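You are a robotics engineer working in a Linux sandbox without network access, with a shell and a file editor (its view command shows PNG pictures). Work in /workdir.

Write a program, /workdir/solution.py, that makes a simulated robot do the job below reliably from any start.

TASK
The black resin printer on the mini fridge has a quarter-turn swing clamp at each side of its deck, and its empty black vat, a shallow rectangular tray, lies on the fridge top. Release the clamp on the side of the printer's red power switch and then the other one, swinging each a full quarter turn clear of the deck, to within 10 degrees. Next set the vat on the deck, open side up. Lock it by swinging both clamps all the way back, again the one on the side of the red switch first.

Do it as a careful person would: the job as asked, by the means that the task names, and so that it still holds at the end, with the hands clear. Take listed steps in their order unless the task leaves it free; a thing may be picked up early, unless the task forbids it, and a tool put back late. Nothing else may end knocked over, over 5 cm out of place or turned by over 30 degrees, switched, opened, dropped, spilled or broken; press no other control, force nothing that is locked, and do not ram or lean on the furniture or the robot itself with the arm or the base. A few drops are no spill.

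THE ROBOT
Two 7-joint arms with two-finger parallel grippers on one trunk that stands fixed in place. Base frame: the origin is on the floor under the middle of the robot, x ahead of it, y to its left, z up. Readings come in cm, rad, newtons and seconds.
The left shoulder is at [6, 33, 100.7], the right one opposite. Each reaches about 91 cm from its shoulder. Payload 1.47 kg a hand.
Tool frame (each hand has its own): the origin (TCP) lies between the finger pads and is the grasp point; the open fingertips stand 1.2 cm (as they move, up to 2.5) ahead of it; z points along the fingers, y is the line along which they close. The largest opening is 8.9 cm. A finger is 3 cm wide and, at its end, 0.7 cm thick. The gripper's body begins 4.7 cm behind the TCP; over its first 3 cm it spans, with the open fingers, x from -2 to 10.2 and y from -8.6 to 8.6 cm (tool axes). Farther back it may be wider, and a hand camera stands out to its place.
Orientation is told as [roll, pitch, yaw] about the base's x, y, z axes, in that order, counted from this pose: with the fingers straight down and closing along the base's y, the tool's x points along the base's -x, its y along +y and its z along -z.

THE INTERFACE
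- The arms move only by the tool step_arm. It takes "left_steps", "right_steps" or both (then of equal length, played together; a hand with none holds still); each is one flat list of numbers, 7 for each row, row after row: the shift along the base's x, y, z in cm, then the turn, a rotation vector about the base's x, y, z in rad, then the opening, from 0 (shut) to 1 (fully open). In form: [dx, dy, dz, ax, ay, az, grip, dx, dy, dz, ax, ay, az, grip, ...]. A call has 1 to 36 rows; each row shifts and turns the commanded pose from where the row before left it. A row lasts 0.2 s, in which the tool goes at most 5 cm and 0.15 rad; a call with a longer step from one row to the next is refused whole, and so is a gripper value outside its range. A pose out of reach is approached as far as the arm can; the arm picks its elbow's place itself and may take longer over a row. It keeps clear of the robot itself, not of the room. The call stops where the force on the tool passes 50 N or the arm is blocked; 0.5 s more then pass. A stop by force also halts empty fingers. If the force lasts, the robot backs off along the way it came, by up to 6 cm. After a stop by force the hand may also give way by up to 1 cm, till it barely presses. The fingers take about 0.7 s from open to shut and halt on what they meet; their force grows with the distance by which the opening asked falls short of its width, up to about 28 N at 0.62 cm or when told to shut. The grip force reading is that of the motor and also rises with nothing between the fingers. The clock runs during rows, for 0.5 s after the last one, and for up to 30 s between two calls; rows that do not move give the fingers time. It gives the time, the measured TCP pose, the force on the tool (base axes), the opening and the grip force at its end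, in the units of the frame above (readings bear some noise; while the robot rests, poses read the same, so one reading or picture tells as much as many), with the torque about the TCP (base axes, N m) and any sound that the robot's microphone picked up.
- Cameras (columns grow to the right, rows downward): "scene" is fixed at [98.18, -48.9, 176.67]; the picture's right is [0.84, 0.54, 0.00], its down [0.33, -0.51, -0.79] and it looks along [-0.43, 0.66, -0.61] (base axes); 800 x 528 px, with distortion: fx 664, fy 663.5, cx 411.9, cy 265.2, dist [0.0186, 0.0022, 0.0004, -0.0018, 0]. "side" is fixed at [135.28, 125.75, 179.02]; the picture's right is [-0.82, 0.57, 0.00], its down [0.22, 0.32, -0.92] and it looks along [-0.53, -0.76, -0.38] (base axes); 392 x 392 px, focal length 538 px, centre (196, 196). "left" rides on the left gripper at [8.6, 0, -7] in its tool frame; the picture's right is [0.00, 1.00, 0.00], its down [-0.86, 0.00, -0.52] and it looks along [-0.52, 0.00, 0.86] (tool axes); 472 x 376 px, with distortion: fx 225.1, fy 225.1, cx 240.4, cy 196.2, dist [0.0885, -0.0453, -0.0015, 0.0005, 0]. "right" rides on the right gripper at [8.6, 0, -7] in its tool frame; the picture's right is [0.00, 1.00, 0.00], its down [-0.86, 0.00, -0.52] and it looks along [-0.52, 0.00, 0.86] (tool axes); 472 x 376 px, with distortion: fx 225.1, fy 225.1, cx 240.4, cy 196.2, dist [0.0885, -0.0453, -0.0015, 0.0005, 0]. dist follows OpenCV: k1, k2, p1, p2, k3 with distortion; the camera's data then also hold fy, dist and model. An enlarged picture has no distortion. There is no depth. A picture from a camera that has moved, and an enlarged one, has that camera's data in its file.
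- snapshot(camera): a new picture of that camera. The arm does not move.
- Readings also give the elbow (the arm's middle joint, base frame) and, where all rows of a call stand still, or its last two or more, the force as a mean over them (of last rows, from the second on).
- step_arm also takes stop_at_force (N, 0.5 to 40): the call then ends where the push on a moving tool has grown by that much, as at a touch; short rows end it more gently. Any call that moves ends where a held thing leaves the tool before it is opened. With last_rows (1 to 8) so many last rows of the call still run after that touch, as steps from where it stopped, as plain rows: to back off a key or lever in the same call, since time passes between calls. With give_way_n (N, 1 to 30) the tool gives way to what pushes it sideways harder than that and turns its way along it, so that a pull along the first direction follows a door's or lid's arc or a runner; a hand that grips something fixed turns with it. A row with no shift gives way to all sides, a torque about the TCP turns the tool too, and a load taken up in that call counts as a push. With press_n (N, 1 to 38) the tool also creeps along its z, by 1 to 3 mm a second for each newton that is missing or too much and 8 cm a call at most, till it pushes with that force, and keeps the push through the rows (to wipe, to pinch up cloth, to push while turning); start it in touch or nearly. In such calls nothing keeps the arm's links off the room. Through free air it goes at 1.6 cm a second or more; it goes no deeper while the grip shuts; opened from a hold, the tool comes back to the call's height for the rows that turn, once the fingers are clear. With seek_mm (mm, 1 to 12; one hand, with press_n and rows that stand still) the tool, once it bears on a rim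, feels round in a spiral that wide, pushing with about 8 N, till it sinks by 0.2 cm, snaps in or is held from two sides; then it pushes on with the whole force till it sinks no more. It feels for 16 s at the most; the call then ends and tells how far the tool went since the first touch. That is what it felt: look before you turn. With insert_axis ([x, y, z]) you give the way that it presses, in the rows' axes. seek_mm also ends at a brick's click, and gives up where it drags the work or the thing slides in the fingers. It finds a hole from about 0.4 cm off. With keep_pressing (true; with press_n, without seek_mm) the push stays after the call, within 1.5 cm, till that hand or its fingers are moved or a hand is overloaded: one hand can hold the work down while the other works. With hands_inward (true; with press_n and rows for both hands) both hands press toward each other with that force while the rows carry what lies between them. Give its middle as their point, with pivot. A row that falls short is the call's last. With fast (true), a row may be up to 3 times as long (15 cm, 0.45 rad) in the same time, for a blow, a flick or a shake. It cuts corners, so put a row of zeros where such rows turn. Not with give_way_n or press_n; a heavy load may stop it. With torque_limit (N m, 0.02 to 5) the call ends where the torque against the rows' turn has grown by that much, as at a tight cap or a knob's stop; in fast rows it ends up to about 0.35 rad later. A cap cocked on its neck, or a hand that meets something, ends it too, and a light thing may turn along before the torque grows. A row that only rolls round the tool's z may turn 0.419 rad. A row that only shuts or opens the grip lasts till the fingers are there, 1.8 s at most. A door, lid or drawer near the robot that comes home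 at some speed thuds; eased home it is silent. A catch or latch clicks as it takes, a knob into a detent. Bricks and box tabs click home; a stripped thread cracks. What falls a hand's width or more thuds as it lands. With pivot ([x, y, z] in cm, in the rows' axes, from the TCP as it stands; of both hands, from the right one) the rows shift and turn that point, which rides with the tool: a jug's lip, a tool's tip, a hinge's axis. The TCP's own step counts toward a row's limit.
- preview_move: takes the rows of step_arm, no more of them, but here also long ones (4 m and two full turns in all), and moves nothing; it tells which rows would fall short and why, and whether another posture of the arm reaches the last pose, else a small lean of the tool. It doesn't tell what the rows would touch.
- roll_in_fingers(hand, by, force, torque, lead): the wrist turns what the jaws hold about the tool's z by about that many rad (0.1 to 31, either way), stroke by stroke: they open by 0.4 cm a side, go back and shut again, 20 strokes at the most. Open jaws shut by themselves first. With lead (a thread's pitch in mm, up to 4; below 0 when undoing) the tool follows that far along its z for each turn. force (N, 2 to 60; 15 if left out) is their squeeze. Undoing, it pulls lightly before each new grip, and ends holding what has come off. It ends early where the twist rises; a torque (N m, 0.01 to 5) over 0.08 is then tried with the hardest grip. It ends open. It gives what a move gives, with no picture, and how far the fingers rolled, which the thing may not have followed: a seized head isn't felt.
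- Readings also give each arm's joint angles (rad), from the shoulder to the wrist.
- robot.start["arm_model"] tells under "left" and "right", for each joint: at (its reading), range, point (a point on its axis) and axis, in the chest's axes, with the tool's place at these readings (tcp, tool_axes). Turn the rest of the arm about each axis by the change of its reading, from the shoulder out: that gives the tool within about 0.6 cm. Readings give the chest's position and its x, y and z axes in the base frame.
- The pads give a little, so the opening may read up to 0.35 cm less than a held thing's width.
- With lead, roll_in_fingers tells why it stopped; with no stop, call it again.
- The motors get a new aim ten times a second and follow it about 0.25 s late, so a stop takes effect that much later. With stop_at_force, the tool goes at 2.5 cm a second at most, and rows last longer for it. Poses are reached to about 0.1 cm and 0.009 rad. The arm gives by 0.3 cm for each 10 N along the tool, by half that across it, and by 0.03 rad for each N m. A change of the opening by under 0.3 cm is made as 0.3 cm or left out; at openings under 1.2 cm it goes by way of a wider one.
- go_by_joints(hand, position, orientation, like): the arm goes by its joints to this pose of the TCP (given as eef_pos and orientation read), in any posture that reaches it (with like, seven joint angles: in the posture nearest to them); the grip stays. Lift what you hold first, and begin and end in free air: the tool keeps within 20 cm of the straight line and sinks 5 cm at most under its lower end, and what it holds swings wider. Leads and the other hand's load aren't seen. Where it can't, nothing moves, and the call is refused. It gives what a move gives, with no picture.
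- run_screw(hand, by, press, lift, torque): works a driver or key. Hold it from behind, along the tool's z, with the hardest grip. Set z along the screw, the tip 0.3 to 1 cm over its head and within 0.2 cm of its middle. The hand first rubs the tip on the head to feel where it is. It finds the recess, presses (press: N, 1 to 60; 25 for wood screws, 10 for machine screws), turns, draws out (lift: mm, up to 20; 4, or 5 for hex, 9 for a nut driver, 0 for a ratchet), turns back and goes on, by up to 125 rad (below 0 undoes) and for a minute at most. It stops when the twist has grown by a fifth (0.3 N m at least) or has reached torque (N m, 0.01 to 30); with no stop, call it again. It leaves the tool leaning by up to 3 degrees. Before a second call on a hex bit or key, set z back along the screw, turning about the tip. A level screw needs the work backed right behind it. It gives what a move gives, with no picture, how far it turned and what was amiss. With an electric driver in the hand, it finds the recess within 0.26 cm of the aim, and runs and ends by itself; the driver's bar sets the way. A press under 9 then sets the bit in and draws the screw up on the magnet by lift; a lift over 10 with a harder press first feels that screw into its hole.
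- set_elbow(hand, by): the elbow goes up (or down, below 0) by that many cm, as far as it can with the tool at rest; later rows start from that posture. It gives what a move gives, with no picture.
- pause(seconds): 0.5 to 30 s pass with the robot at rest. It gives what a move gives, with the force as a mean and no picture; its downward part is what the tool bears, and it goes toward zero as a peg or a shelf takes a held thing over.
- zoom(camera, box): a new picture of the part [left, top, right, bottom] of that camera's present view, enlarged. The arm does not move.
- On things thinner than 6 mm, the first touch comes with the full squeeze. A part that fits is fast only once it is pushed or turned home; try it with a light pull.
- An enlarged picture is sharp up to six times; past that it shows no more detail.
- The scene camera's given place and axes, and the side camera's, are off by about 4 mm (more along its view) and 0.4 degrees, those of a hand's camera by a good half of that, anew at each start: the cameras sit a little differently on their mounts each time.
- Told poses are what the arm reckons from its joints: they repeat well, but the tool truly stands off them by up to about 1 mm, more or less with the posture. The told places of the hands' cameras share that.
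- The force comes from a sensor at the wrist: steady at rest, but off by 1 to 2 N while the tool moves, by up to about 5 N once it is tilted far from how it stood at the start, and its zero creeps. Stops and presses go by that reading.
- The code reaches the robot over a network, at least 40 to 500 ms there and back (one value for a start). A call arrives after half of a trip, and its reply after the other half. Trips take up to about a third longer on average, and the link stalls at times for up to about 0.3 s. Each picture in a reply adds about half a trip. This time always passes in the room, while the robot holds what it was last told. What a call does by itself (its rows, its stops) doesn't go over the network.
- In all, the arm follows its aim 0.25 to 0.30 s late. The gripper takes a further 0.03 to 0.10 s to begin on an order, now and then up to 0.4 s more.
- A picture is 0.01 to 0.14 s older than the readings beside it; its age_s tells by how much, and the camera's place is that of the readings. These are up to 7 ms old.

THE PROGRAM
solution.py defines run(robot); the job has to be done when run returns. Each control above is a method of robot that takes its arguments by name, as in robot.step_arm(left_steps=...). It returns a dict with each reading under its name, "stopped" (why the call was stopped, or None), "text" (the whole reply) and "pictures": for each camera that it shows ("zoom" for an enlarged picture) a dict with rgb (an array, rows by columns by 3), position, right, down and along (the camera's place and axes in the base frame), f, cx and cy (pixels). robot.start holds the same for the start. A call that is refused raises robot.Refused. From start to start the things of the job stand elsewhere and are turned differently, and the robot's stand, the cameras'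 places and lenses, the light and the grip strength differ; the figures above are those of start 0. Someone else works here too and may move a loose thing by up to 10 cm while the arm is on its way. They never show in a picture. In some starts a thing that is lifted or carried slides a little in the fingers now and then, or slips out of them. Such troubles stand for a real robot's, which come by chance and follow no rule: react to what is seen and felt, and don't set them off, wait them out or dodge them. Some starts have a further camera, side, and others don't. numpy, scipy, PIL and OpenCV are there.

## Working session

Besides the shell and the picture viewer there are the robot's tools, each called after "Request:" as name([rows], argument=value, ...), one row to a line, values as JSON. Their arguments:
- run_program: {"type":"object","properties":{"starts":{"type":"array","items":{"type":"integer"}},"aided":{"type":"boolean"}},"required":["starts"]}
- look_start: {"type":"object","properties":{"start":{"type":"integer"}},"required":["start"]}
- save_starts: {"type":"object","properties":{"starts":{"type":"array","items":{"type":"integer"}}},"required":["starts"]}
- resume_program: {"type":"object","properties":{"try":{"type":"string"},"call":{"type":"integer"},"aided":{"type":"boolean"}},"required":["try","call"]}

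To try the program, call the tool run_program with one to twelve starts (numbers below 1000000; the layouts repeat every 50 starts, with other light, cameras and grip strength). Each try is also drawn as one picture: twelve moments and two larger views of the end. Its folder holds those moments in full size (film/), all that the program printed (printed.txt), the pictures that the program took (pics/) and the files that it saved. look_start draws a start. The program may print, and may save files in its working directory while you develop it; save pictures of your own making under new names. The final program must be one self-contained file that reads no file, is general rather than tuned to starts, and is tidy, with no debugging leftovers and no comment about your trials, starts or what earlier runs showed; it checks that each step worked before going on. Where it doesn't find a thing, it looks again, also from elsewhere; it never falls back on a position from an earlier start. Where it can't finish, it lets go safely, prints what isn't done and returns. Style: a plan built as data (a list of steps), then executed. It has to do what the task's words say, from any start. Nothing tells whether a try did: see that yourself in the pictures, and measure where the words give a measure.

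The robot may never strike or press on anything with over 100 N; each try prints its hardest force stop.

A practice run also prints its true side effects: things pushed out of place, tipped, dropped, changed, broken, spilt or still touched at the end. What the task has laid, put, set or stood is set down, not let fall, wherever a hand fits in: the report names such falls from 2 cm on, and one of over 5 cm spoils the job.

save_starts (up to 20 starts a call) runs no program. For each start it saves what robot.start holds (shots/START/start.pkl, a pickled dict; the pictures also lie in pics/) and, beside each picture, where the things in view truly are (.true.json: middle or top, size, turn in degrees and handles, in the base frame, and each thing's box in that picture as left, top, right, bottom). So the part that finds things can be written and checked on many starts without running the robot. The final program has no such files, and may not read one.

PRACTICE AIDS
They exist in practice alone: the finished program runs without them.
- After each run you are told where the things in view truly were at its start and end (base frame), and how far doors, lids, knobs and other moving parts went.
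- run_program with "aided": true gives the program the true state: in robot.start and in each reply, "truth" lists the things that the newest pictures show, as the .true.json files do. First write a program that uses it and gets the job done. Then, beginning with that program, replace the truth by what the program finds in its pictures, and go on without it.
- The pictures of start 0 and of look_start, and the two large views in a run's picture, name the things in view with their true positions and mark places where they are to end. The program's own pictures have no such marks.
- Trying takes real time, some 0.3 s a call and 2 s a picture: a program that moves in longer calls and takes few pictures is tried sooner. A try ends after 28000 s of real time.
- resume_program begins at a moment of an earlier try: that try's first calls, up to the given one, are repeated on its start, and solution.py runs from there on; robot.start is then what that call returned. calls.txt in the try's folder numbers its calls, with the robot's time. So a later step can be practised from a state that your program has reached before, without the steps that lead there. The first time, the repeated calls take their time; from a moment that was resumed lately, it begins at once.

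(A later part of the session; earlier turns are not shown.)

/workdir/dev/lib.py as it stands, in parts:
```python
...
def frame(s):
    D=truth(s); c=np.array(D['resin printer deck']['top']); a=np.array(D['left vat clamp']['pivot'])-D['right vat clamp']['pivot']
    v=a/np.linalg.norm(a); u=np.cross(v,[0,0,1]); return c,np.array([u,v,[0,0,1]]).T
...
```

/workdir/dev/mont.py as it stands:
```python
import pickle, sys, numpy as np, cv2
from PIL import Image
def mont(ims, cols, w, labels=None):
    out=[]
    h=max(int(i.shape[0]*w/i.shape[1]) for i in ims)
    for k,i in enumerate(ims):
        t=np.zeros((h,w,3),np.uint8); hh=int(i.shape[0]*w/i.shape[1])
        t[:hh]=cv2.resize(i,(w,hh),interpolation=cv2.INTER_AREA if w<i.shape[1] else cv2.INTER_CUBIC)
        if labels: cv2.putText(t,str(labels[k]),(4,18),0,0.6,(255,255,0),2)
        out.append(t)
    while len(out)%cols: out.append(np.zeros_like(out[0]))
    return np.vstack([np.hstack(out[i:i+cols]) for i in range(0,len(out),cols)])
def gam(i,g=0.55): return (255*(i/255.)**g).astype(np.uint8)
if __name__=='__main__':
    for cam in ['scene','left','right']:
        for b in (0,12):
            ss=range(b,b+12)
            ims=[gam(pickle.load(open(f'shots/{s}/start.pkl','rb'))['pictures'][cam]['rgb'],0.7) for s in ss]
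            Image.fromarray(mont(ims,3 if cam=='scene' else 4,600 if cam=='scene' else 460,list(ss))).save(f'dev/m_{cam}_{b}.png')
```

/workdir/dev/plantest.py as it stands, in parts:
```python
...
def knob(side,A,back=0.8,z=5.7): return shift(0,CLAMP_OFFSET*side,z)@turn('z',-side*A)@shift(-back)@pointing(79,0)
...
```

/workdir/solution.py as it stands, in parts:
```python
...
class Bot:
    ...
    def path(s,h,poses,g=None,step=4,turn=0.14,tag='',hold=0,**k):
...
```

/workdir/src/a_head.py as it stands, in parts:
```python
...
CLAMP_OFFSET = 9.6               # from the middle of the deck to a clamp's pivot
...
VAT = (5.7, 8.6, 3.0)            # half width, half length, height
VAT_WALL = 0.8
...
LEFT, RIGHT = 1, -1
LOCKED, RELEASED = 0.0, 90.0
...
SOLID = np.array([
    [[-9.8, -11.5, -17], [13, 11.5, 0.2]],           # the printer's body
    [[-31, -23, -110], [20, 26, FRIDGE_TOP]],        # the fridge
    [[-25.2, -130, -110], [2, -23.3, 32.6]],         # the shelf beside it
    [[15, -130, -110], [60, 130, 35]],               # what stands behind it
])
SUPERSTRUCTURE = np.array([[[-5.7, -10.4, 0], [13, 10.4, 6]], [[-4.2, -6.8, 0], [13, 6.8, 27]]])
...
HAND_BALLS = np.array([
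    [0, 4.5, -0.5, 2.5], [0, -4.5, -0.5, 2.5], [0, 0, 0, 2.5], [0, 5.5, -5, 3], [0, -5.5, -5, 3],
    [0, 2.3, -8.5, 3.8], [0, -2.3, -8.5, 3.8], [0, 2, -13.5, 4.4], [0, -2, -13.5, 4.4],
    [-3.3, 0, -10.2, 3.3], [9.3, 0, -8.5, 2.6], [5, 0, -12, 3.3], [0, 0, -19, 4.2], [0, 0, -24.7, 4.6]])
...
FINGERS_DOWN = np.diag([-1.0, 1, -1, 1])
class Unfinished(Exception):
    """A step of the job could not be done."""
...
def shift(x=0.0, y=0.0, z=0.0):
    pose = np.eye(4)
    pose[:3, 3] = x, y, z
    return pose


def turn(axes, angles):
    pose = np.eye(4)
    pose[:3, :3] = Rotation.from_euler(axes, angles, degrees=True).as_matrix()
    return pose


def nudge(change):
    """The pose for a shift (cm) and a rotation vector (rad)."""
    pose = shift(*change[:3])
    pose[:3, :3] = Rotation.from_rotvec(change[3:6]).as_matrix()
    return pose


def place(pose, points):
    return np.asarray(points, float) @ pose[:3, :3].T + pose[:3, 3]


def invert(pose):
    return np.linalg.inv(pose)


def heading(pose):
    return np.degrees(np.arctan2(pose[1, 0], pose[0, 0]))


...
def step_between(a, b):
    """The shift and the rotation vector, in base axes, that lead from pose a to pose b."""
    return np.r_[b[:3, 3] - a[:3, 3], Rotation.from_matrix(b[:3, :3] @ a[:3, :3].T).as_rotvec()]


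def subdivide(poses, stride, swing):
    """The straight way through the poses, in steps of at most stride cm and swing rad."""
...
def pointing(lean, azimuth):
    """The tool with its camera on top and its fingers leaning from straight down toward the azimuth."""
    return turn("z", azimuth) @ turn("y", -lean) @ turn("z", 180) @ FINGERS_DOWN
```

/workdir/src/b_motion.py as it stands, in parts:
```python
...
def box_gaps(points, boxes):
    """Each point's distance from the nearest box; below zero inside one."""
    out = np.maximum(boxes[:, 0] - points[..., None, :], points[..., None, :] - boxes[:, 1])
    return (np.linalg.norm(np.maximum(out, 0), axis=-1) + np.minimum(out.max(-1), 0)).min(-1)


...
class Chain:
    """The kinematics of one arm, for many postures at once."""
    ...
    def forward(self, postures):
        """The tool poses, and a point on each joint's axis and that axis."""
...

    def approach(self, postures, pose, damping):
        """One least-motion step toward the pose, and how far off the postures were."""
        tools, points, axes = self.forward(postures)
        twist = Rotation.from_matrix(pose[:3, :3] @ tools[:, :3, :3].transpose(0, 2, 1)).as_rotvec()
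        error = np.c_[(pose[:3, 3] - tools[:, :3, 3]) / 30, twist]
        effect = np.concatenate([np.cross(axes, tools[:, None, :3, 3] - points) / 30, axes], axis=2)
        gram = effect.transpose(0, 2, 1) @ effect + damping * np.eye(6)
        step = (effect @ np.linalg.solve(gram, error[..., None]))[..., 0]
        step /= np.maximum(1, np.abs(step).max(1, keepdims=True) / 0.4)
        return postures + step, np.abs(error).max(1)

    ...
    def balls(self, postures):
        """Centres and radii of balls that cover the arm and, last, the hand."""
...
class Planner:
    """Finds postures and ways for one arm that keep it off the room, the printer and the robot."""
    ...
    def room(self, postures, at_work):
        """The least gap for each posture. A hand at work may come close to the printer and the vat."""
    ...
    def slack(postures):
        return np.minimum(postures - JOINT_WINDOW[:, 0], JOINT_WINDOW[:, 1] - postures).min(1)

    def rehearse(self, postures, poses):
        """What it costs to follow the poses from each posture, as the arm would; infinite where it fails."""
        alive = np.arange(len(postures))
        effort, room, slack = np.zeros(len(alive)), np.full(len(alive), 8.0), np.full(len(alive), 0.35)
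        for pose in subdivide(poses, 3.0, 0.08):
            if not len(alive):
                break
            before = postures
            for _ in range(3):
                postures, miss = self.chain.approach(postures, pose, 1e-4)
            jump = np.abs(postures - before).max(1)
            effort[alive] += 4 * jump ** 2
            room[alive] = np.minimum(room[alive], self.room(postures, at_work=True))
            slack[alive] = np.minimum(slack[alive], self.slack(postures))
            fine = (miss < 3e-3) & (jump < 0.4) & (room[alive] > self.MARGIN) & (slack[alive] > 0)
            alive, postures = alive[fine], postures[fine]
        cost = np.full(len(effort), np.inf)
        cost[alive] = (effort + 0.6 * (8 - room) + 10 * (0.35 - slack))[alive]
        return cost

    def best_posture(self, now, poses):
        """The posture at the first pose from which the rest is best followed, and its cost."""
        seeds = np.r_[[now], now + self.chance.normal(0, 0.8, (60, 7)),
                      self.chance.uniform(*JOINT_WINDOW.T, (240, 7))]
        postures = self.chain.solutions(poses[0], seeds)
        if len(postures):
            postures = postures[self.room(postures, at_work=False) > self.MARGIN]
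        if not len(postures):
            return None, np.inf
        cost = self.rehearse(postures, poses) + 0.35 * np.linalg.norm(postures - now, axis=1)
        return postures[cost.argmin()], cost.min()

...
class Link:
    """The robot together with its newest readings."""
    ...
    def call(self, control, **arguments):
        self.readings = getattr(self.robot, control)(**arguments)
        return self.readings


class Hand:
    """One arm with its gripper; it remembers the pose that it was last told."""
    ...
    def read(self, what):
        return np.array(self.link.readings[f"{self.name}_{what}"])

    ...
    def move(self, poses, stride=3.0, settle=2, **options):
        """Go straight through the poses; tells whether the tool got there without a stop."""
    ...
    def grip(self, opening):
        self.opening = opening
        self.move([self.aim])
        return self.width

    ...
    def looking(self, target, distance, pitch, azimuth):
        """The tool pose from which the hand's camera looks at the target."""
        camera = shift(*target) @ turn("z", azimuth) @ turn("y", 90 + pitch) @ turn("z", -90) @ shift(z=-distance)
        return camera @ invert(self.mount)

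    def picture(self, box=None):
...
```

```bash
cd /workdir/dev; python3 - <<'E'
from lib import *
np.set_printoptions(suppress=True,linewidth=200)
for s in range(30):
    st=pickle.load(open(f'../shots/{s}/start.pkl','rb')); c,R=frame(s)
    T=json.load(open(glob.glob(f'/workdir/shots/{s}/pics/*.true.json')[0]))['things']
    F=np.array([(np.array(t['centre'])-c)@R for t in T if 'figure' in t['name']])
    top=F[F[:,2]>30] if len(F) else []
    print(s,np.round((np.array(st['right_eef_pos'])-c)@R,1),st['right_orientation'],[np.round(f,1).tolist() for f in sorted(F.tolist(),key=lambda f:-f[1])[:4]])
E
```

```text
0 [-40.8 -41.   16.3] [0.0, 0.002, 0.0] [[-7.7, -32.1, 34.1], [-19.6, -40.1, 9.6], [-19.6, -40.1, -12.6], [-8.6, -44.0, 33.6]]
1 [-33.7 -33.6  16.3] [0.0, 0.0, 0.0] [[-7.8, -32.0, 34.1], [-8.8, -38.0, 12.0], [-8.8, -38.0, -12.8], [-19.8, -40.0, 9.6]]
2 [-45.1 -32.   16.3] [0.002, 0.0, 0.0] [[-7.8, -32.0, 34.1], [-19.8, -40.0, 9.6], [-19.8, -40.0, -12.6], [-8.8, -44.0, 33.6]]
3 [-32.2 -34.2  16.3] [0.0, 0.0, 0.0] [[-7.7, -32.1, 34.1], [-8.7, -38.1, 12.0], [-8.7, -38.1, -12.8], [-19.7, -40.1, 9.6]]
4 [-42.8 -36.2  16.4] [0.0, -0.002, 0.002] [[-7.8, -32.0, 34.1], [-8.9, -38.0, -12.8], [-19.8, -40.0, 9.6], [-19.8, -40.0, -12.6]]
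5 [-40.3 -17.6  30.8] [0.002, -0.002, -0.002] [[-7.9, -32.1, 34.1], [-19.9, -40.0, 9.6], [-8.9, -44.0, 33.6], [-19.9, -48.5, 10.1]]
6 [-34.3 -34.2  16.4] [0.0, 0.0, 0.0] [[-7.7, -32.1, 34.1], [-8.7, -38.0, 12.0], [-8.7, -38.0, -12.8], [-19.7, -40.1, 9.6]]
7 [-43.7  20.7  30.8] [0.0, 0.002, 0.0] []
8 [-33.7 -33.2  16.3] [0.002, 0.002, 0.0] [[-7.8, -32.1, 34.1], [-8.7, -38.1, 12.0], [-8.7, -38.1, -12.8], [-19.8, -40.1, 9.6]]
9 [-45.2 -26.   16.3] [0.0, 0.0, 0.0] [[-7.9, -32.0, 34.1], [-20.0, -39.9, 9.6], [-20.0, -39.9, -12.6], [-8.9, -44.0, 33.6]]
10 [-41.4 -29.2  16.3] [0.0, 0.0, 0.0] [[-7.9, -32.1, 34.1], [-8.9, -38.0, -12.8], [-19.9, -40.0, 9.6], [-19.9, -40.0, -12.6]]
11 [-51.1  -6.6  16.3] [0.0, 0.0, 0.0] []
12 [-40.2 -40.9  16.4] [0.0, 0.0, -0.002] [[-7.9, -31.9, 34.1], [-9.0, -37.9, 12.0], [-20.0, -40.0, 9.6], [-20.0, -40.0, -12.6]]
13 [-37.9 -36.2  16.3] [0.0, 0.0, 0.004] [[-7.8, -32.0, 34.1], [-8.8, -38.0, 12.0], [-19.8, -39.9, 9.6], [-19.8, -39.9, -12.6]]
14 [-36.4 -42.1  16.4] [0.0, 0.0, -0.001] [[-7.7, -32.0, 34.1], [-8.7, -38.1, 12.0], [-19.7, -40.1, 9.6], [-19.7, -40.1, -12.6]]
15 [-37.7 -39.3  16.4] [0.0, 0.0, 0.0] [[-7.8, -31.9, 34.1], [-8.8, -38.0, 12.0], [-19.8, -40.0, 9.6], [-19.8, -40.0, -12.6]]
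16 [-35.9 -36.   16.3] [0.0, 0.0, 0.0] [[-7.8, -32.0, 34.1], [-8.8, -38.0, 12.0], [-8.8, -38.0, -12.8], [-19.8, -40.0, 9.6]]
17 [-32.9 -40.5  16.3] [-0.002, 0.002, 0.0] [[-7.8, -32.0, 34.1], [-8.8, -38.0, 12.0], [-19.8, -40.0, 9.6], [-19.8, -40.0, -12.6]]
18 [-36.3 -36.6  16.4] [0.0, -0.001, -0.002] [[-7.8, -32.0, 34.1], [-8.8, -38.0, 12.0], [-8.8, -38.0, -12.8], [-19.7, -40.0, 9.6]]
19 [-29.7 -38.1  16.4] [0.0, 0.0, 0.0] [[-7.8, -32.0, 34.1], [-8.7, -38.0, 12.0], [-8.7, -38.0, -12.8], [-19.8, -40.0, 9.6]]
20 [-35.  -40.9  16.3] [-0.002, 0.0, -0.002] [[-7.8, -32.0, 34.1], [-8.9, -37.9, 12.0], [-8.9, -37.9, -12.8], [-19.8, -39.9, 9.6]]
21 [-43.7 -36.2  16.3] [0.0, 0.002, -0.002] [[-7.7, -32.1, 34.1], [-19.6, -40.1, 9.6], [-19.6, -40.1, -12.6], [-8.6, -44.1, 33.6]]
22 [-43.5  16.7  30.8] [0.0, 0.0, -0.005] []
23 [-38.6 -37.8  16.3] [0.0, 0.0, 0.0] [[-7.8, -32.0, 34.1], [-8.8, -38.0, 12.0], [-8.8, -38.0, -12.8], [-19.8, -40.0, 9.6]]
24 [-49.8  -4.3  16.3] [0.002, 0.0, 0.0] []
25 [-35.7 -34.8  16.4] [0.001, 0.0, 0.0] [[-7.9, -32.0, 34.1], [-8.9, -38.0, 12.0], [-8.9, -38.0, -12.8], [-19.9, -40.0, 9.6]]
26 [-43.  -32.3  16.3] [0.0, 0.0, 0.0] [[-7.8, -32.0, 34.1], [-8.8, -38.0, 12.0], [-19.8, -40.0, 9.6], [-19.8, -40.0, -12.6]]
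27 [-35.7 -36.7  16.4] [0.0, 0.0, -0.001] [[-7.8, -32.0, 34.1], [-8.8, -38.0, 12.0], [-19.7, -40.0, 9.6], [-19.7, -40.0, -12.6]]
28 [-50.8 -12.8  30.8] [0.002, 0.0, 0.0] []
29 [-29.6 -36.1  16.3] [0.0, 0.0, 0.0] [[-8.0, -32.0, 34.1], [-8.9, -38.0, 12.0], [-8.9, -38.0, -12.8], [-19.9, -40.0, 9.6]]
```

```bash
cd /workdir/dev; cat > dbg.py <<'E'
import sys; A=sys.argv[1:]; sys.argv=sys.argv[:1]
exec(open('plantest.py').read())
np.set_printoptions(suppress=True,precision=1,linewidth=200)
for T in (knob(-1,-32,14,8),knob(-1,-32,18,8),knob(-1,-32),knob(-1,-9),knob(-1,-3),knob(-1,-9,14,8),knob(-1,-3,14,8)):
    c=place(T,HAND_BALLS[:,:3]); print(box_gaps(c,SOLID)-HAND_BALLS[:,3],box_gaps(c,SUPERSTRUCTURE)-HAND_BALLS[:,3])
E
python3 dbg.py
```

```text
[ 6.8  5.4  5.6  9.7  6.4 10.2  8.5 13.3 11.7  9.6 17.5 15.5 17.  21.3] [ 6.7  2.2  4.  10.6  5.  11.1  8.8 14.6 12.6 11.9 10.6 13.6 18.5 23. ]
[ 8.9  6.1  7.  12.3  8.  12.9 10.9 16.2 14.4 12.6 19.  17.7 20.  24.3] [10.   5.4  7.3 13.9  8.2 14.4 12.  17.9 15.9 15.3 14.  16.9 21.8 26.4]
[ 3.2  3.1  3.   3.5  3.5  3.3  3.3  4.3  3.7  0.9 13.7  9.4  7.1 10.7] [-0.2 -4.2 -2.8 -0.7 -5.3 -0.3 -2.2  3.2  1.2  0.7 -0.6  2.4  7.1 11.6]
[ 3.6  3.1  3.   4.   3.5  3.3  3.3  4.8  4.5  1.2 12.3  9.5  8.9 13. ] [ 0.9 -4.3 -2.8  0.9 -2.4  0.1 -0.5  4.4  3.8  2.3  0.9  4.   9.7 14.9]
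[ 3.6  3.1  3.   4.2  3.5  3.3  3.3  4.8  4.7  1.2 11.5  9.5  9.1 10.4] [ 1.1 -4.3 -2.8  1.5 -2.3  0.1 -0.2  4.4  4.1  2.4  1.4  4.4  9.9 15.2]
[ 7.   6.3  6.3  8.2  8.9 11.1 11.4 11.7 15.3 12.6 14.3 14.3 15.9 18.8] [ 7.1  5.7  5.9 11.2  9.5 13.3 12.6 17.6 17.  15.4 13.5 17.  22.9 28.2]
[ 7.   6.6  6.3  6.2  9.4  8.8 11.8  8.9 12.8 11.7 12.2 11.7 12.9 15.8] [ 7.2  6.3  6.  11.3 10.2 13.3 13.1 17.7 17.5 15.6 13.8 17.3 23.3 28.6]
```

```bash
cd /workdir/dev; sed -i 's/,14,8)/,17,8)/g' plantest.py; export OMP_NUM_THREADS=1; python3 plantest.py 0 1 2 3 4 5 6 7 8 9 10 11 12 13 14 > r1.txt 2>&1 & python3 plantest.py 15 16 17 18 19 20 21 22 23 24 25 26 27 28 29 > r2.txt 2>&1; wait; cat r1.txt r2.txt | paste - - | sed 's/home room.*\t//; s/vat.*//'
```

```text
0 [ 75.   7. 107.] yaw -1     ['1l 5.6,4.7,5.6,3.8', '-1l 5.7,5.5,5.6', '-1r inf,inf,4.5'] 
1 [ 66.   1. 107.] yaw 0     ['1l 5.6,6.2,5.2,4.3', '-1l 5.8,5.4,5.6', '-1r inf,inf,4.1'] 
2 [ 78.  -2. 107.] yaw -1     ['1l 5.1,5.3,6.7,3.7', '-1l 6.6,5.6,5.6', '-1r inf,inf,4.2'] 
3 [ 64.   2. 107.] yaw 2     ['1l 6.2,6.3,5.3,4.4', '-1l 5.7,5.3,5.5', '-1r inf,inf,4.1'] 
4 [ 75.   4. 107.] yaw 1     ['1l 5.3,5.3,5.0,4.5', '-1l 4.9,4.8,4.8', '-1r inf,inf,4.2'] 
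5 [ 69.   1. 107.] yaw -2     ['1l 5.5,5.1,5.4,3.8', '-1l 5.6,5.4,5.4', '-1r inf,inf,4.8'] 
6 [ 64.   4. 107.] yaw 4     ['1l 6.8,6.8,5.4,4.7', '-1l 5.6,5.3,5.3', '-1r inf,inf,4.1'] 
7 [ 74.  -6. 107.] yaw 39     ['1l 5.4,4.9,inf,3.9', '-1l inf,inf,inf', '-1r 5.3,5.2,5.2'] 
8 [ 63.   4. 107.] yaw 6     ['1l 5.7,6.8,5.2,5.0', '-1l 5.6,5.3,5.4', '-1r inf,inf,4.1'] 
9 [ 77.  -5. 107.] yaw 2     ['1l 5.5,5.1,4.7,4.6', '-1l inf,6.0,5.1', '-1r inf,8.6,4.2'] 
10 [ 72.  -1. 107.] yaw 4     ['1l 5.5,5.9,5.6,4.1', '-1l 5.6,5.5,5.5', '-1r inf,7.0,4.1'] 
11 [ 66.   6. 107.] yaw 42     ['1l 5.7,4.7,6.4,4.9', '-1l inf,inf,inf', '-1r 5.2,5.1,5.4'] 
12 [ 68.  12. 107.] yaw 6     ['1l 6.5,5.3,5.4,3.9', '-1l 5.6,5.4,5.1', '-1r inf,inf,4.8'] 
13 [ 68.   5. 107.] yaw 3     ['1l 5.8,5.6,5.5,4.0', '-1l 5.5,5.3,5.5', '-1r inf,inf,4.1'] 
14 [ 64.  13. 107.] yaw 7     ['1l 7.5,6.0,5.7,4.7', '-1l 5.6,5.2,5.2', '-1r inf,inf,4.8'] 
15 [ 66.  10. 107.] yaw 6     ['1l 7.5,5.5,5.4,4.4', '-1l 5.5,5.2,5.3', '-1r inf,inf,4.8'] 
16 [ 69.   2. 107.] yaw -1     ['1l 5.7,5.1,5.4,4.0', '-1l 5.7,5.5,5.5', '-1r inf,inf,4.1'] 
17 [ 62.  10. 107.] yaw 5     ['1l 7.7,6.0,5.9,5.7', '-1l 5.7,5.5,5.5', '-1r inf,inf,4.8'] 
18 [ 72.   0. 107.] yaw -5     ['1l 5.5,5.1,5.8,3.8', '-1l 5.5,5.3,5.5', '-1r inf,inf,4.8'] 
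19 [ 63.   5. 107.] yaw -1     ['1l 7.0,5.7,5.6,4.3', '-1l 5.5,5.2,5.2', '-1r inf,inf,4.8'] 
20 [ 65.  10. 107.] yaw 4     ['1l 7.6,5.6,5.4,4.2', '-1l 5.6,5.3,5.1', '-1r inf,inf,4.8'] 
21 [ 76.   3. 107.] yaw 0     ['1l 5.2,5.1,5.9,3.7', '-1l 5.5,5.4,5.6', '-1r inf,inf,4.2'] 
22 [ 72.  -0. 107.] yaw 41     ['1l 6.5,5.3,6.5,4.5', '-1l inf,inf,inf', '-1r 5.2,5.1,5.2'] 
23 [ 71.   5. 107.] yaw 1     ['1l 5.7,5.4,4.9,4.5', '-1l 4.8,4.7,4.7', '-1r inf,inf,4.8'] 
24 [ 67.   4. 107.] yaw 42     ['1l 6.2,5.4,inf,5.0', '-1l inf,inf,inf', '-1r 5.4,5.3,4.7'] 
25 [ 67.   4. 107.] yaw 3     ['1l 5.8,6.3,4.7,4.8', '-1l 4.8,4.7,4.7', '-1r inf,inf,4.1'] 
26 [ 76.  -0. 107.] yaw 0     ['1l 5.2,5.3,4.9,4.6', '-1l 4.9,4.8,4.8', '-1r inf,inf,4.1'] 
27 [ 66.   6. 107.] yaw 3     ['1l 6.0,6.1,5.2,4.1', '-1l 5.8,5.5,5.7', '-1r inf,inf,4.1'] 
28 [ 79.  -1. 107.] yaw 2     ['1l 5.3,5.4,6.5,3.9', '-1l 7.5,5.7,5.7', '-1r inf,inf,4.9'] 
29 [ 65.   1. 107.] yaw -4     ['1l 6.4,5.5,5.5,3.9', '-1l 5.6,5.3,5.3', '-1r inf,inf,4.1'] 
```

```bash
cd /workdir/dev; cat > job1.py <<'E'
import pickle
LOG=[]
def knob_pose(side, outward, back=0.8, height=5.7):
    return shift(0, CLAMP_OFFSET * side, height) @ turn("z", -side * outward) @ shift(-back) @ pointing(79, 0)
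def tipped(x, z, angle):
    return shift(x, 0, z) @ turn("y", -angle) @ shift(VAT[0])
def wall_grip(lean): return shift(VAT_WALL/2-VAT[0],0,3.6)@pointing(lean,-90)
class Job:
    def __init__(self, robot):
        self.link = Link(robot)
        self.hands = {name: Hand(self.link, name) for name in ("left", "right")}
        self.chance = np.random.default_rng(0)
        self.T={t['name']:t for t in robot.start['truth']}
        T=self.T; a=np.array(T['left vat clamp']['pivot'])-T['right vat clamp']['pivot']
        self.printer=shift(*T['resin printer deck']['top'])@turn('z',np.degrees(np.arctan2(a[1],a[0]))-90)
    def vat(self):
        V=self.T['resin vat']; vc=place(invert(self.printer),V['centre'])-[0,0,1.5]
        return shift(*vc)@turn('z',(V['yaw']-heading(self.printer))%180-90)
    def pic(self,hand,tag,box=None,cam=None):
        if cam: o=self.link.call('snapshot',camera=cam)
        else: hand.picture(box); o=self.link.readings
        for t in o.get('truth',[]): self.T[t['name']]=t
        LOG.append(dict(tag=tag,hand=hand.name,pic=list(o['pictures'].values())[0],tool=hand.pose,width=hand.width,printer=self.printer,seen=[t['name'] for t in o.get('truth',[])],truth={k:v for k,v in self.T.items() if 'vat' in k or 'deck' in k}))
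    def note(self,hand,tag):
        f=lambda x,n=2: np.round(x,n).tolist(); o=self.link.readings; R=self.printer[:3,:3]; V=self.T['resin vat']
        print(tag,hand.name[0],int(o['clock']),'e',f(step_between(hand.aim,hand.pose)[:3]@R),'F',f(hand.read('wrist_force')@R,1),'Mz',f(hand.read('ft_torque')[2]),'w',hand.width,'cl',self.T['left vat clamp']['now'],self.T['right vat clamp']['now'],(o['stopped'] or '')[:70])
    def vnote(self,hand,tag):
        f=lambda x,n=2: np.round(x,n).tolist(); o=self.link.readings; R=self.printer[:3,:3]; V=self.T['resin vat']
        print(tag,int(o['clock']),'p',f((invert(self.printer)@hand.pose)[:3,3]),'F',f(hand.read('wrist_force')@R,1),'w',hand.width,'vat',f(place(invert(self.printer),V['centre']),1),round((V['yaw']-heading(self.printer))%180-90),V['tilt'],(o['stopped'] or '')[:70])
    def other(self,hand): return next(h for h in self.hands.values() if h is not hand)
    def planner(self, hand, other_posture=None):
        other=self.other(hand)
        posture=other.posture if other_posture is None else other_posture
        return Planner(hand.chain, self.printer, other.chain.balls(posture[None]), self.chance)
    def go(self,hand,poses,**options):
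        return hand.move([self.printer@pose for pose in poses],**options)
    def travel(self,hand,posture):
        planner=self.planner(hand)
        if planner.room(hand.posture[None],False)[0]<planner.MARGIN:
            home=np.abs(hand.posture-hand.home).max()<0.1
            self.go(hand,[shift(-7)@invert(self.printer)@hand.aim])
            if home: hand.home=hand.posture
        if not hand.travel(posture,planner): raise Unfinished('no way')
    def park(self,hand):
        if np.abs(hand.posture-hand.home).max()>0.3: self.travel(hand,hand.home)
    def begin(self,options):
        for hand,poses,choice in options:
            posture,cost=self.planner(hand,self.other(hand).home).best_posture(hand.posture,[self.printer@pose for pose in poses])
            if cost<7.5:
                self.park(self.other(hand)); self.travel(hand,posture); hand.aim=self.printer@poses[0] if np.abs(step_between(hand.aim,self.printer@poses[0])).max()<0.05 else hand.aim
                return hand,choice
        raise Unfinished('out of reach')
    def look(self,target,views):
        hand=self.hands['left']
        return self.begin([(hand,[hand.looking(target,*v)],v) for v in views])
    def survey(self):
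        for views in ([(36,42,-25),(36,42,-45)],[(25,60,-75),(27,55,-65)],[(25,38,-5),(25,38,-25),(27,40,-35)]):
            hand,v=self.look((0,0,0),views); self.pic(hand,'deck'); self.pic(hand,'deckz',[120,100,360,292])
    def swing(self,side,goal):
        L,R=self.hands['left'],self.hands['right']
        arcs=[(L,5,62),(L,18,75),(L,-10,47),(L,30,70)] if side==LEFT else [(L,-32,7),(R,-32,7),(L,-32,-3),(R,-32,-3),(L,-32,-9),(R,-32,-9)]
        options=[]
        for hand,a,b in arcs:
            a,b=(a,b) if goal==RELEASED else (b,a)
            options.append((hand,[knob_pose(side,a,17,8),knob_pose(side,a,4.5)]+[knob_pose(side,x) for x in np.linspace(a,b,4)]+[knob_pose(side,b,4.5),knob_pose(side,b,17,8)],(a,b)))
        hand,(a,b)=self.begin(options); print('swing',side,goal,hand.name,a,b)
        hand.opening=3.6; box=[160,150,320,278]
        self.go(hand,[knob_pose(side,a,4.5)]); self.pic(hand,f'knob{side}',box)
        arc=[knob_pose(side,x) for x in np.linspace(a,b,int(abs(a-b)/5)+2)]
        n=int(np.ceil(113/abs(a-b)))
        for k in range(n):
            self.go(hand,arc[:1] if k==0 else arc[::-1],stride=1.5); k==0 and self.note(hand,' at')
            hand.grip(0); self.note(hand,' grip')
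            self.go(hand,arc,settle=3); self.note(hand,' end')
            hand.grip(3.6); self.note(hand,' open')
            self.go(hand,[knob_pose(side,b,4.5)]); self.pic(hand,f'knob{side}',box)
        self.note(hand,' done')
        self.go(hand,[knob_pose(side,b,17,8)])
    def set_vat(self):
        for views in([(36,62,-50),(36,62,-70)],[(28,70,-95),(30,70,-80)]):
            hand,v=self.look((-19,0,-15) if views[0][0]==36 else self.vat()[:3,3],views); hand.grip(8.9); self.pic(hand,'vat'); self.pic(hand,'vatz',[120,100,360,292])
        vat=self.vat()
        def carry(psi): return [shift(-18,0,-10),tipped(-23.5,1.3,12),tipped(-5.7,1.3,12),tipped(-5.7,0,12),tipped(-5.7,0,psi)]
        def leave(psi): return [tipped(-5.7,3,psi+4),tipped(-16,4,12)]
        G=wall_grip(47)
        hand,psi=self.begin([(hand,[x@G for x in [shift(z=9)@vat,vat,shift(z=3)@vat]+carry(psi)+leave(psi)],psi) for psi in(4,8,12)])
        print('psi',psi)
        self.pic(hand,'above'); vat=self.vat(); hand.opening=3.6
        self.go(hand,[shift(z=3)@vat@G,vat@G],stride=1.5); self.vnote(hand,' down')
        hand.grip(0); self.pic(hand,'held'); self.pic(hand,'heldz',[20,90,320,330]); self.vnote(hand,' grip')
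        self.go(hand,[shift(z=3)@vat@G],stride=1); self.pic(hand,'held'); self.vnote(hand,' lift')
        C=[x@G for x in carry(psi)]
        self.go(hand,C[:2],stride=2); self.pic(hand,'held'); self.pic(hand,'heldz',[20,90,320,330]); self.vnote(hand,' front')
        self.go(hand,[tipped(-13,1.3,12)@G],stride=1.5); self.pic(hand,'held'); self.vnote(hand,' mid')
        self.go(hand,C[2:3],stride=1,stop_at_force=5); self.pic(hand,'held'); self.pic(hand,'scene',cam='scene'); self.vnote(hand,' in')
        self.go(hand,[shift(z=-0.5)@C[3]],stride=0.15,stop_at_force=3); self.vnote(hand,' touch')
        self.go(hand,C[3:],stride=0.5); self.pic(hand,'held'); self.vnote(hand,' low')
        for w in(1.3,1.7,2.4): hand.grip(w)
        self.pic(hand,'set'); self.vnote(hand,' open')
        self.go(hand,[x@G for x in leave(psi)],stride=1.5); self.vnote(hand,' away'); hand.grip(8.9)
        for views in ([(27,58,-70),(28,55,-60)],[(28,40,-10),(28,40,-30)]):
            hand,v=self.look((0,0,2),views); self.pic(hand,'seated',[100,84,380,308])
        self.vnote(hand,' seated')
def run(robot):
    job=Job(robot)
    try:
        job.survey()
        job.swing(LEFT,RELEASED); job.swing(RIGHT,RELEASED); job.set_vat(); job.swing(LEFT,LOCKED); job.swing(RIGHT,LOCKED)
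    finally: pickle.dump(LOG,open('log.pkl','wb'))
E
cd ..; cat src/a_head.py src/b_motion.py src/c_view.py dev/job1.py > solution.py
cat > dev/fake.py <<'E'
# kinematic stand-in for the robot, to catch plain bugs before a run
import sys,pickle,json,glob,time,copy; sys.path.insert(0,'/workdir/dev')
exec(open('/workdir/solution.py').read())
class Fake:
    class Refused(Exception): pass
    def __init__(s,n):
        s.start=pickle.load(open(f'/workdir/shots/{n}/start.pkl','rb')); s.start['truth']=json.load(open(glob.glob(f'/workdir/shots/{n}/pics/*.true.json')[0]))['things']
        s.o=dict(s.start); s.ch={h:Chain(s.start,h) for h in('left','right')}; s.cmd={h:s.ch[h].tool for h in s.ch}; s.n=0; s.hops=0
    def set(s,h,q):
        T=s.ch[h].forward(q[None])[0][0]; s.o=dict(s.o); s.o[h+'_joint angles']=q.tolist(); s.o[h+'_eef_pos']=T[:3,3].tolist(); s.o[h+'_orientation']=Rotation.from_matrix((T@FINGERS_DOWN)[:3,:3]).as_euler('xyz').tolist(); s.n+=1
    def go_by_joints(s,hand,position,orientation,like):
        s.set(hand,np.array(like)); s.cmd[hand]=s.ch[hand].forward(np.array([like]))[0][0]; s.hops+=1; return s.o
    def step_arm(s,**k):
        h='left' if 'left_steps' in k else 'right'; q=np.array([s.o[h+'_joint angles']]); rows=np.reshape(k[h+'_steps'],(-1,7)); assert len(rows)<=36
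        for r in rows:
            assert np.linalg.norm(r[:3])<=5 and np.linalg.norm(r[3:6])<=.15 and 0<=r[6]<=1
            p=s.cmd[h][:3,3]+r[:3]; s.cmd[h]=nudge(r)@s.cmd[h]; s.cmd[h][:3,3]=p
            for _ in range(4): q,m=s.ch[h].approach(q,s.cmd[h],1e-5)
            if m[0]>3e-3 or Planner.slack(q)[0]<-0.12: print('!!! track',m,q.round(2))
        s.set(h,q[0]); s.o[h+'_gripper_width']=r[6]*8.9; return s.o
    def snapshot(s,camera): return s.o
    def zoom(s,camera,box): return dict(s.o,pictures={'zoom':s.start['pictures'][camera]})
import io,contextlib,os
os.chdir('/tmp')
for n in map(int,sys.argv[1:]):
    f=Fake(n); t=time.time(); b=io.StringIO()
    try:
        with contextlib.redirect_stdout(b): run(f)
    except Unfinished as e: print('FAILED',e)
    print(n,[l for l in b.getvalue().split('\n') if l and l[0]!=' '],f.n,f.hops,'%.0fs'%(time.time()-t),flush=True)
E
export OMP_NUM_THREADS=1; python3 dev/fake.py 0 2 7 9 17 19 > dev/r1.txt 2>&1 & python3 dev/fake.py 22 24 28 29 11 14 > dev/r2.txt 2>&1; wait; cat dev/r1.txt dev/r2.txt
```

```text
FAILED out of reach
0 [] 6 6 0s
FAILED out of reach
2 [] 6 6 0s
FAILED out of reach
7 [] 11 11 1s
FAILED out of reach
9 [] 6 6 0s
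FAILED out of reach
17 [] 7 7 0s
FAILED out of reach
19 [] 6 6 0s
FAILED out of reach
22 [] 9 9 0s
FAILED out of reach
24 [] 9 9 0s
FAILED out of reach
28 [] 6 6 0s
FAILED out of reach
29 [] 6 6 0s
FAILED out of reach
11 [] 7 7 0s
FAILED out of reach
14 [] 7 7 0s
```

```bash
cd /workdir/dev; cat > dbg.py <<'E'
import sys; A=sys.argv[1:]; sys.argv=sys.argv[:1]
exec(open('plantest.py').read())
np.set_printoptions(suppress=True,precision=1,linewidth=200)
J=[]
for s in (28,17,7,24,9):
    st=pickle.load(open(f'/workdir/shots/{s}/start.pkl','rb')); c,R=lib.frame(s); P=shift(*c); P[:3,:3]=R
    link=Link(Fake(st)); H={h:Hand(link,h) for h in('left','right')}; rng=np.random.default_rng(0)
    J.append((H['left'],Planner(H['left'].chain,P,H['right'].chain.balls(H['right'].posture[None]),rng),P))
for d in(26,30):
  for pitch in(25,38,50,62):
    o=[]
    for az in(15,-5,-30,-60,-85):
        T=J[0][0].looking((0,0,0),d,pitch,az); c=place(T,HAND_BALLS[:,:3]); g=min((box_gaps(c,np.r_[SOLID,SUPERSTRUCTURE])-HAND_BALLS[:,3]))
        o.append('%4.1f '%g+''.join('.' if pl.best_posture(h.posture,[P@T])[1]<7.5 else 'X' for h,pl,P in J))
    print(d,pitch,o)
E
python3 dbg.py
```

```text
26 25 [' 3.1 ..XX.', ' 4.1 .....', ' 1.1 XXXXX', ' 1.2 XXXXX', ' 2.7 .....']
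26 38 [' 5.0 ..XX.', ' 5.5 ..X..', ' 2.8 .....', ' 0.4 XXXXX', ' 1.7 XXXXX']
26 50 [' 4.6 ..XX.', ' 5.5 ..X..', ' 2.7 .....', ' 1.2 XXXXX', ' 1.8 XXXXX']
26 62 [' 2.9 ..XX.', ' 3.9 ..X..', ' 1.6 XXXXX', ' 0.2 XXXXX', ' 1.3 XXXXX']
30 25 [' 7.0 ..XX.', ' 8.1 .....', ' 4.8 .....', ' 4.5 .....', ' 6.4 .....']
30 38 [' 8.7 ..XX.', ' 9.4 ..XX.', ' 6.4 .....', ' 4.2 .....', ' 5.5 .....']
30 50 [' 7.7 ..XX.', ' 8.8 ..XX.', ' 6.5 .....', ' 5.0 .....', ' 5.8 X....']
30 62 [' 4.7 ..XX.', ' 5.8 ..X..', ' 3.5 .....', ' 2.1 XXXXX', ' 3.2 X...X']
```

```bash
cd /workdir; python3 - <<'E'
s=open('dev/job1.py').read()
s=s.replace("([(36,42,-25),(36,42,-45)],[(25,60,-75),(27,55,-65)],[(25,38,-5),(25,38,-25),(27,40,-35)])","([(38,42,-30),(38,42,-50)],[(30,55,-80),(30,52,-65)],[(29,26,-3),(30,28,-25)])")
s=s.replace("([(27,58,-70),(28,55,-60)],[(28,40,-10),(28,40,-30)])","([(30,52,-75),(30,50,-60)],[(30,36,-10),(30,36,-30)])").replace("self.look((0,0,2),views)","self.look((0,0,1),views)")
open('dev/job1.py','w').write(s)
E
cat src/a_head.py src/b_motion.py src/c_view.py dev/job1.py > solution.py
export OMP_NUM_THREADS=1; python3 dev/fake.py 0 2 7 9 17 19 > dev/r1.txt 2>&1 & python3 dev/fake.py 22 24 28 29 11 14 > dev/r2.txt 2>&1; wait; cat dev/r1.txt dev/r2.txt
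```

```text
0 ['swing 1 90.0 left 5 62', 'swing -1 90.0 left -32 7', 'psi 4', 'swing 1 0.0 left 62 5', 'swing -1 0.0 left 7 -32'] 137 64 3s
2 ['swing 1 90.0 left 5 62', 'swing -1 90.0 left -32 7', 'psi 8', 'swing 1 0.0 left 62 5', 'swing -1 0.0 left 7 -32'] 133 60 3s
7 ['swing 1 90.0 left 5 62', 'swing -1 90.0 right -32 7', 'psi 4', 'swing 1 0.0 left 62 5', 'swing -1 0.0 right 7 -32'] 154 81 5s
9 ['swing 1 90.0 left 5 62', '!!! track [0.01399269] [[-0.63  1.1   1.33  1.53 -1.4  -0.    0.32]]', 'swing -1 90.0 left -32 -3', 'psi 8', 'swing 1 0.0 left 62 5', 'swing -1 0.0 left -3 -32'] 140 57 4s
17 ['swing 1 90.0 left 5 62', 'swing -1 90.0 left -32 7', 'psi 4', 'swing 1 0.0 left 62 5', 'swing -1 0.0 left 7 -32'] 152 79 4s
19 ['swing 1 90.0 left 5 62', 'swing -1 90.0 left -32 7', 'psi 4', 'swing 1 0.0 left 62 5', 'swing -1 0.0 left 7 -32'] 153 80 6s
22 ['swing 1 90.0 left 5 62', 'swing -1 90.0 right -32 7', 'psi 4', 'swing 1 0.0 left 62 5', 'swing -1 0.0 right 7 -32'] 175 102 7s
24 ['swing 1 90.0 left 5 62', 'swing -1 90.0 right -32 7', 'psi 4', 'swing 1 0.0 left 62 5', 'swing -1 0.0 right 7 -32'] 172 99 5s
28 ['swing 1 90.0 left 5 62', 'swing -1 90.0 left -32 7', 'psi 8', 'swing 1 0.0 left 62 5', 'swing -1 0.0 left 7 -32'] 138 65 4s
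29 ['swing 1 90.0 left 5 62', 'swing -1 90.0 left -32 7', 'psi 4', 'swing 1 0.0 left 62 5', 'swing -1 0.0 left 7 -32'] 148 75 6s
11 ['swing 1 90.0 left 5 62', 'swing -1 90.0 right -32 7', 'psi 4', 'swing 1 0.0 left 62 5', 'swing -1 0.0 right 7 -32'] 166 93 6s
14 ['swing 1 90.0 left 5 62', 'swing -1 90.0 left -32 7', 'psi 4', 'swing 1 0.0 left 62 5', 'swing -1 0.0 left 7 -32'] 153 80 6s
```

```bash
cd /workdir; python3 - <<'E'
s=open('src/b_motion.py').read()
s=s.replace('''    def approach(self, postures, pose, damping):
        """One least-motion step toward the pose, and how far off the postures were."""
        tools, points, axes = self.forward(postures)
        twist''','''    def effects(self, postures):
        """The tool poses, and what each joint does to the tool; 30 cm weigh as much as one rad."""
        tools, points, axes = self.forward(postures)
        return tools, np.concatenate([np.cross(axes, tools[:, None, :3, 3] - points) / 30, axes], axis=2)

    def agility(self, postures):
        """Goes to zero where the arm is stretched out or otherwise singular."""
        return np.linalg.svd(self.effects(postures)[1], compute_uv=False)[:, -1]

    def approach(self, postures, pose, damping):
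        """One least-motion step toward the pose, and how far off the postures were."""
        tools, effect = self.effects(postures)
        twist''')
s=s.replace('''        effect = np.concatenate([np.cross(axes, tools[:, None, :3, 3] - points) / 30, axes], axis=2)
        gram''','''        gram''')
open('src/b_motion.py','w').write(s)
s=open('dev/fake.py').read()
s=s.replace("            if m[0]>3e-3","            s.ag=min(s.ag,s.ch[h].agility(q)[0])\n            if m[0]>3e-3").replace("s.n=0;","s.n=0; s.ag=9; s.ags=[];").replace("s.hops+=1;","s.hops+=1; s.ag<9 and s.ags.append(round(float(s.ag),2)); s.ag=9;").replace("f.n,f.hops,","f.n,f.hops,f.ags,round(f.ag,2),")
open('dev/fake.py','w').write(s)
E
cat src/a_head.py src/b_motion.py src/c_view.py dev/job1.py > solution.py
export OMP_NUM_THREADS=1; python3 dev/fake.py 0 2 7 9 17 19 > dev/r1.txt 2>&1 & python3 dev/fake.py 22 24 28 29 11 14 > dev/r2.txt 2>&1; wait; cat dev/r1.txt dev/r2.txt | sed "s/\['swing.*'\]//"
```

```text
0  137 64 [0.14, 0.27, 0.25, 0.4, 0.21, 0.17] 0.24 3s
2  133 60 [0.18, 0.22, 0.41, 0.41, 0.12, 0.19] 0.22 3s
7  154 81 [0.23, 0.16, 0.14, 0.26, 0.28, 0.26] 0.18 5s
9  140 57 [0.07, 0.22, 0.44, 0.41, 0.17, 0.14] 0.22 4s
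17  152 79 [0.29, 0.2, 0.35, 0.46, 0.4, 0.14] 0.21 4s
19  153 80 [0.25, 0.31, 0.32, 0.2, 0.36, 0.25] 0.3 6s
22  175 102 [0.15, 0.17, 0.34, 0.1, 0.17, 0.16] 0.15 7s
24  172 99 [0.19, 0.18, 0.42, 0.33, 0.34, 0.21] 0.17 5s
28  138 65 [0.17, 0.18, 0.41, 0.41, 0.14, 0.17] 0.18 4s
29  148 75 [0.2, 0.33, 0.29, 0.43, 0.34, 0.21] 0.34 6s
11  166 93 [0.2, 0.19, 0.43, 0.42, 0.07, 0.21] 0.16 6s
14  153 80 [0.28, 0.31, 0.34, 0.16, 0.28, 0.11] 0.27 6s
```

```bash
cd /workdir; python3 - <<'E'
s=open('src/b_motion.py').read()
a=s.index("        alive = np.arange(len(postures))\n"); b=s.index("    def best_posture")
s=s[:a]+'''        least, ample, weights = np.array([[self.MARGIN, 0, 0.1], [8, 0.35, 0.22], [0.6, 10, 12]])
        alive = np.arange(len(postures))
        effort, reserve = np.zeros(len(alive)), np.tile(ample, (len(alive), 1))
        for pose in subdivide(poses, 3.0, 0.08):
            if not len(alive):
                break
            before = postures
            for _ in range(3):
                postures, miss = self.chain.approach(postures, pose, 1e-4)
            jump = np.abs(postures - before).max(1)
            effort[alive] += 4 * jump ** 2
            reserve[alive] = np.minimum(reserve[alive], np.c_[self.room(postures, at_work=True),
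                                                              self.slack(postures), self.chain.agility(postures)])
            fine = (miss < 3e-3) & (jump < 0.4) & (reserve[alive] > least).all(1)
            alive, postures = alive[fine], postures[fine]
        cost = np.full(len(effort), np.inf)
        cost[alive] = (effort + (ample - reserve) @ weights)[alive]
        return cost

'''+s[b:]
open('src/b_motion.py','w').write(s)
E
sed -i 's/if cost<7.5:/if cost<8.5:/' dev/job1.py
cat src/a_head.py src/b_motion.py src/c_view.py dev/job1.py > solution.py
export OMP_NUM_THREADS=1; python3 dev/fake.py 0 2 7 9 17 19 > dev/r1.txt 2>&1 & python3 dev/fake.py 22 24 28 29 11 14 > dev/r2.txt 2>&1; wait; cat dev/r1.txt dev/r2.txt | sed "s/swing//g"
```

```text
0 [' 1 90.0 left 5 62', ' -1 90.0 left -32 7', 'psi 4', ' 1 0.0 left 62 5', ' -1 0.0 left 7 -32'] 145 72 [0.25, 0.25, 0.26, 0.4, 0.22, 0.19] 0.24 5s
2 [' 1 90.0 left 5 62', ' -1 90.0 left -32 7', 'psi 12', ' 1 0.0 left 62 5', ' -1 0.0 left 7 -32'] 136 63 [0.19, 0.22, 0.42, 0.4, 0.16, 0.18] 0.21 4s
7 [' 1 90.0 left 5 62', ' -1 90.0 right -32 7', 'psi 4', ' 1 0.0 left 62 5', ' -1 0.0 right 7 -32'] 156 83 [0.23, 0.19, 0.25, 0.26, 0.28, 0.26] 0.18 5s
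9 [' 1 90.0 left 5 62', ' -1 90.0 left -32 -3', 'psi 8', ' 1 0.0 left 62 5', ' -1 0.0 left -3 -32'] 138 55 [0.12, 0.22, 0.44, 0.41, 0.17, 0.14] 0.22 4s
17 [' 1 90.0 left 5 62', ' -1 90.0 left -32 7', 'psi 4', ' 1 0.0 left 62 5', ' -1 0.0 left 7 -32'] 149 76 [0.29, 0.2, 0.35, 0.46, 0.4, 0.14] 0.21 6s
19 [' 1 90.0 left 5 62', ' -1 90.0 left -32 7', 'psi 4', ' 1 0.0 left 62 5', ' -1 0.0 left 7 -32'] 149 76 [0.25, 0.31, 0.32, 0.47, 0.35, 0.25] 0.3 8s
22 [' 1 90.0 left 5 62', ' -1 90.0 right -32 7', 'psi 4', ' 1 0.0 left 62 5', ' -1 0.0 right 7 -32'] 177 104 [0.19, 0.19, 0.34, 0.26, 0.19, 0.16] 0.15 7s
24 [' 1 90.0 left 5 62', ' -1 90.0 right -32 7', 'psi 4', ' 1 0.0 left 62 5', ' -1 0.0 right 7 -32'] 173 100 [0.19, 0.18, 0.42, 0.33, 0.34, 0.24] 0.17 5s
28 [' 1 90.0 left 5 62', ' -1 90.0 left -32 7', 'psi 8', ' 1 0.0 left 62 5', ' -1 0.0 left 7 -32'] 135 62 [0.17, 0.18, 0.41, 0.41, 0.14, 0.19] 0.18 4s
29 [' 1 90.0 left 5 62', ' -1 90.0 left -32 7', 'psi 4', ' 1 0.0 left 62 5', ' -1 0.0 left 7 -32'] 148 75 [0.2, 0.33, 0.29, 0.43, 0.34, 0.21] 0.34 9s
11 [' 1 90.0 left 5 62', ' -1 90.0 right -32 7', 'psi 4', ' 1 0.0 left 62 5', ' -1 0.0 right 7 -32'] 169 96 [0.2, 0.17, 0.43, 0.42, 0.16, 0.21] 0.16 8s
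14 [' 1 90.0 left 5 62', ' -1 90.0 left -32 7', 'psi 4', ' 1 0.0 left 62 5', ' -1 0.0 left 7 -32'] 150 77 [0.28, 0.31, 0.34, 0.2, 0.28, 0.27] 0.27 7s
```

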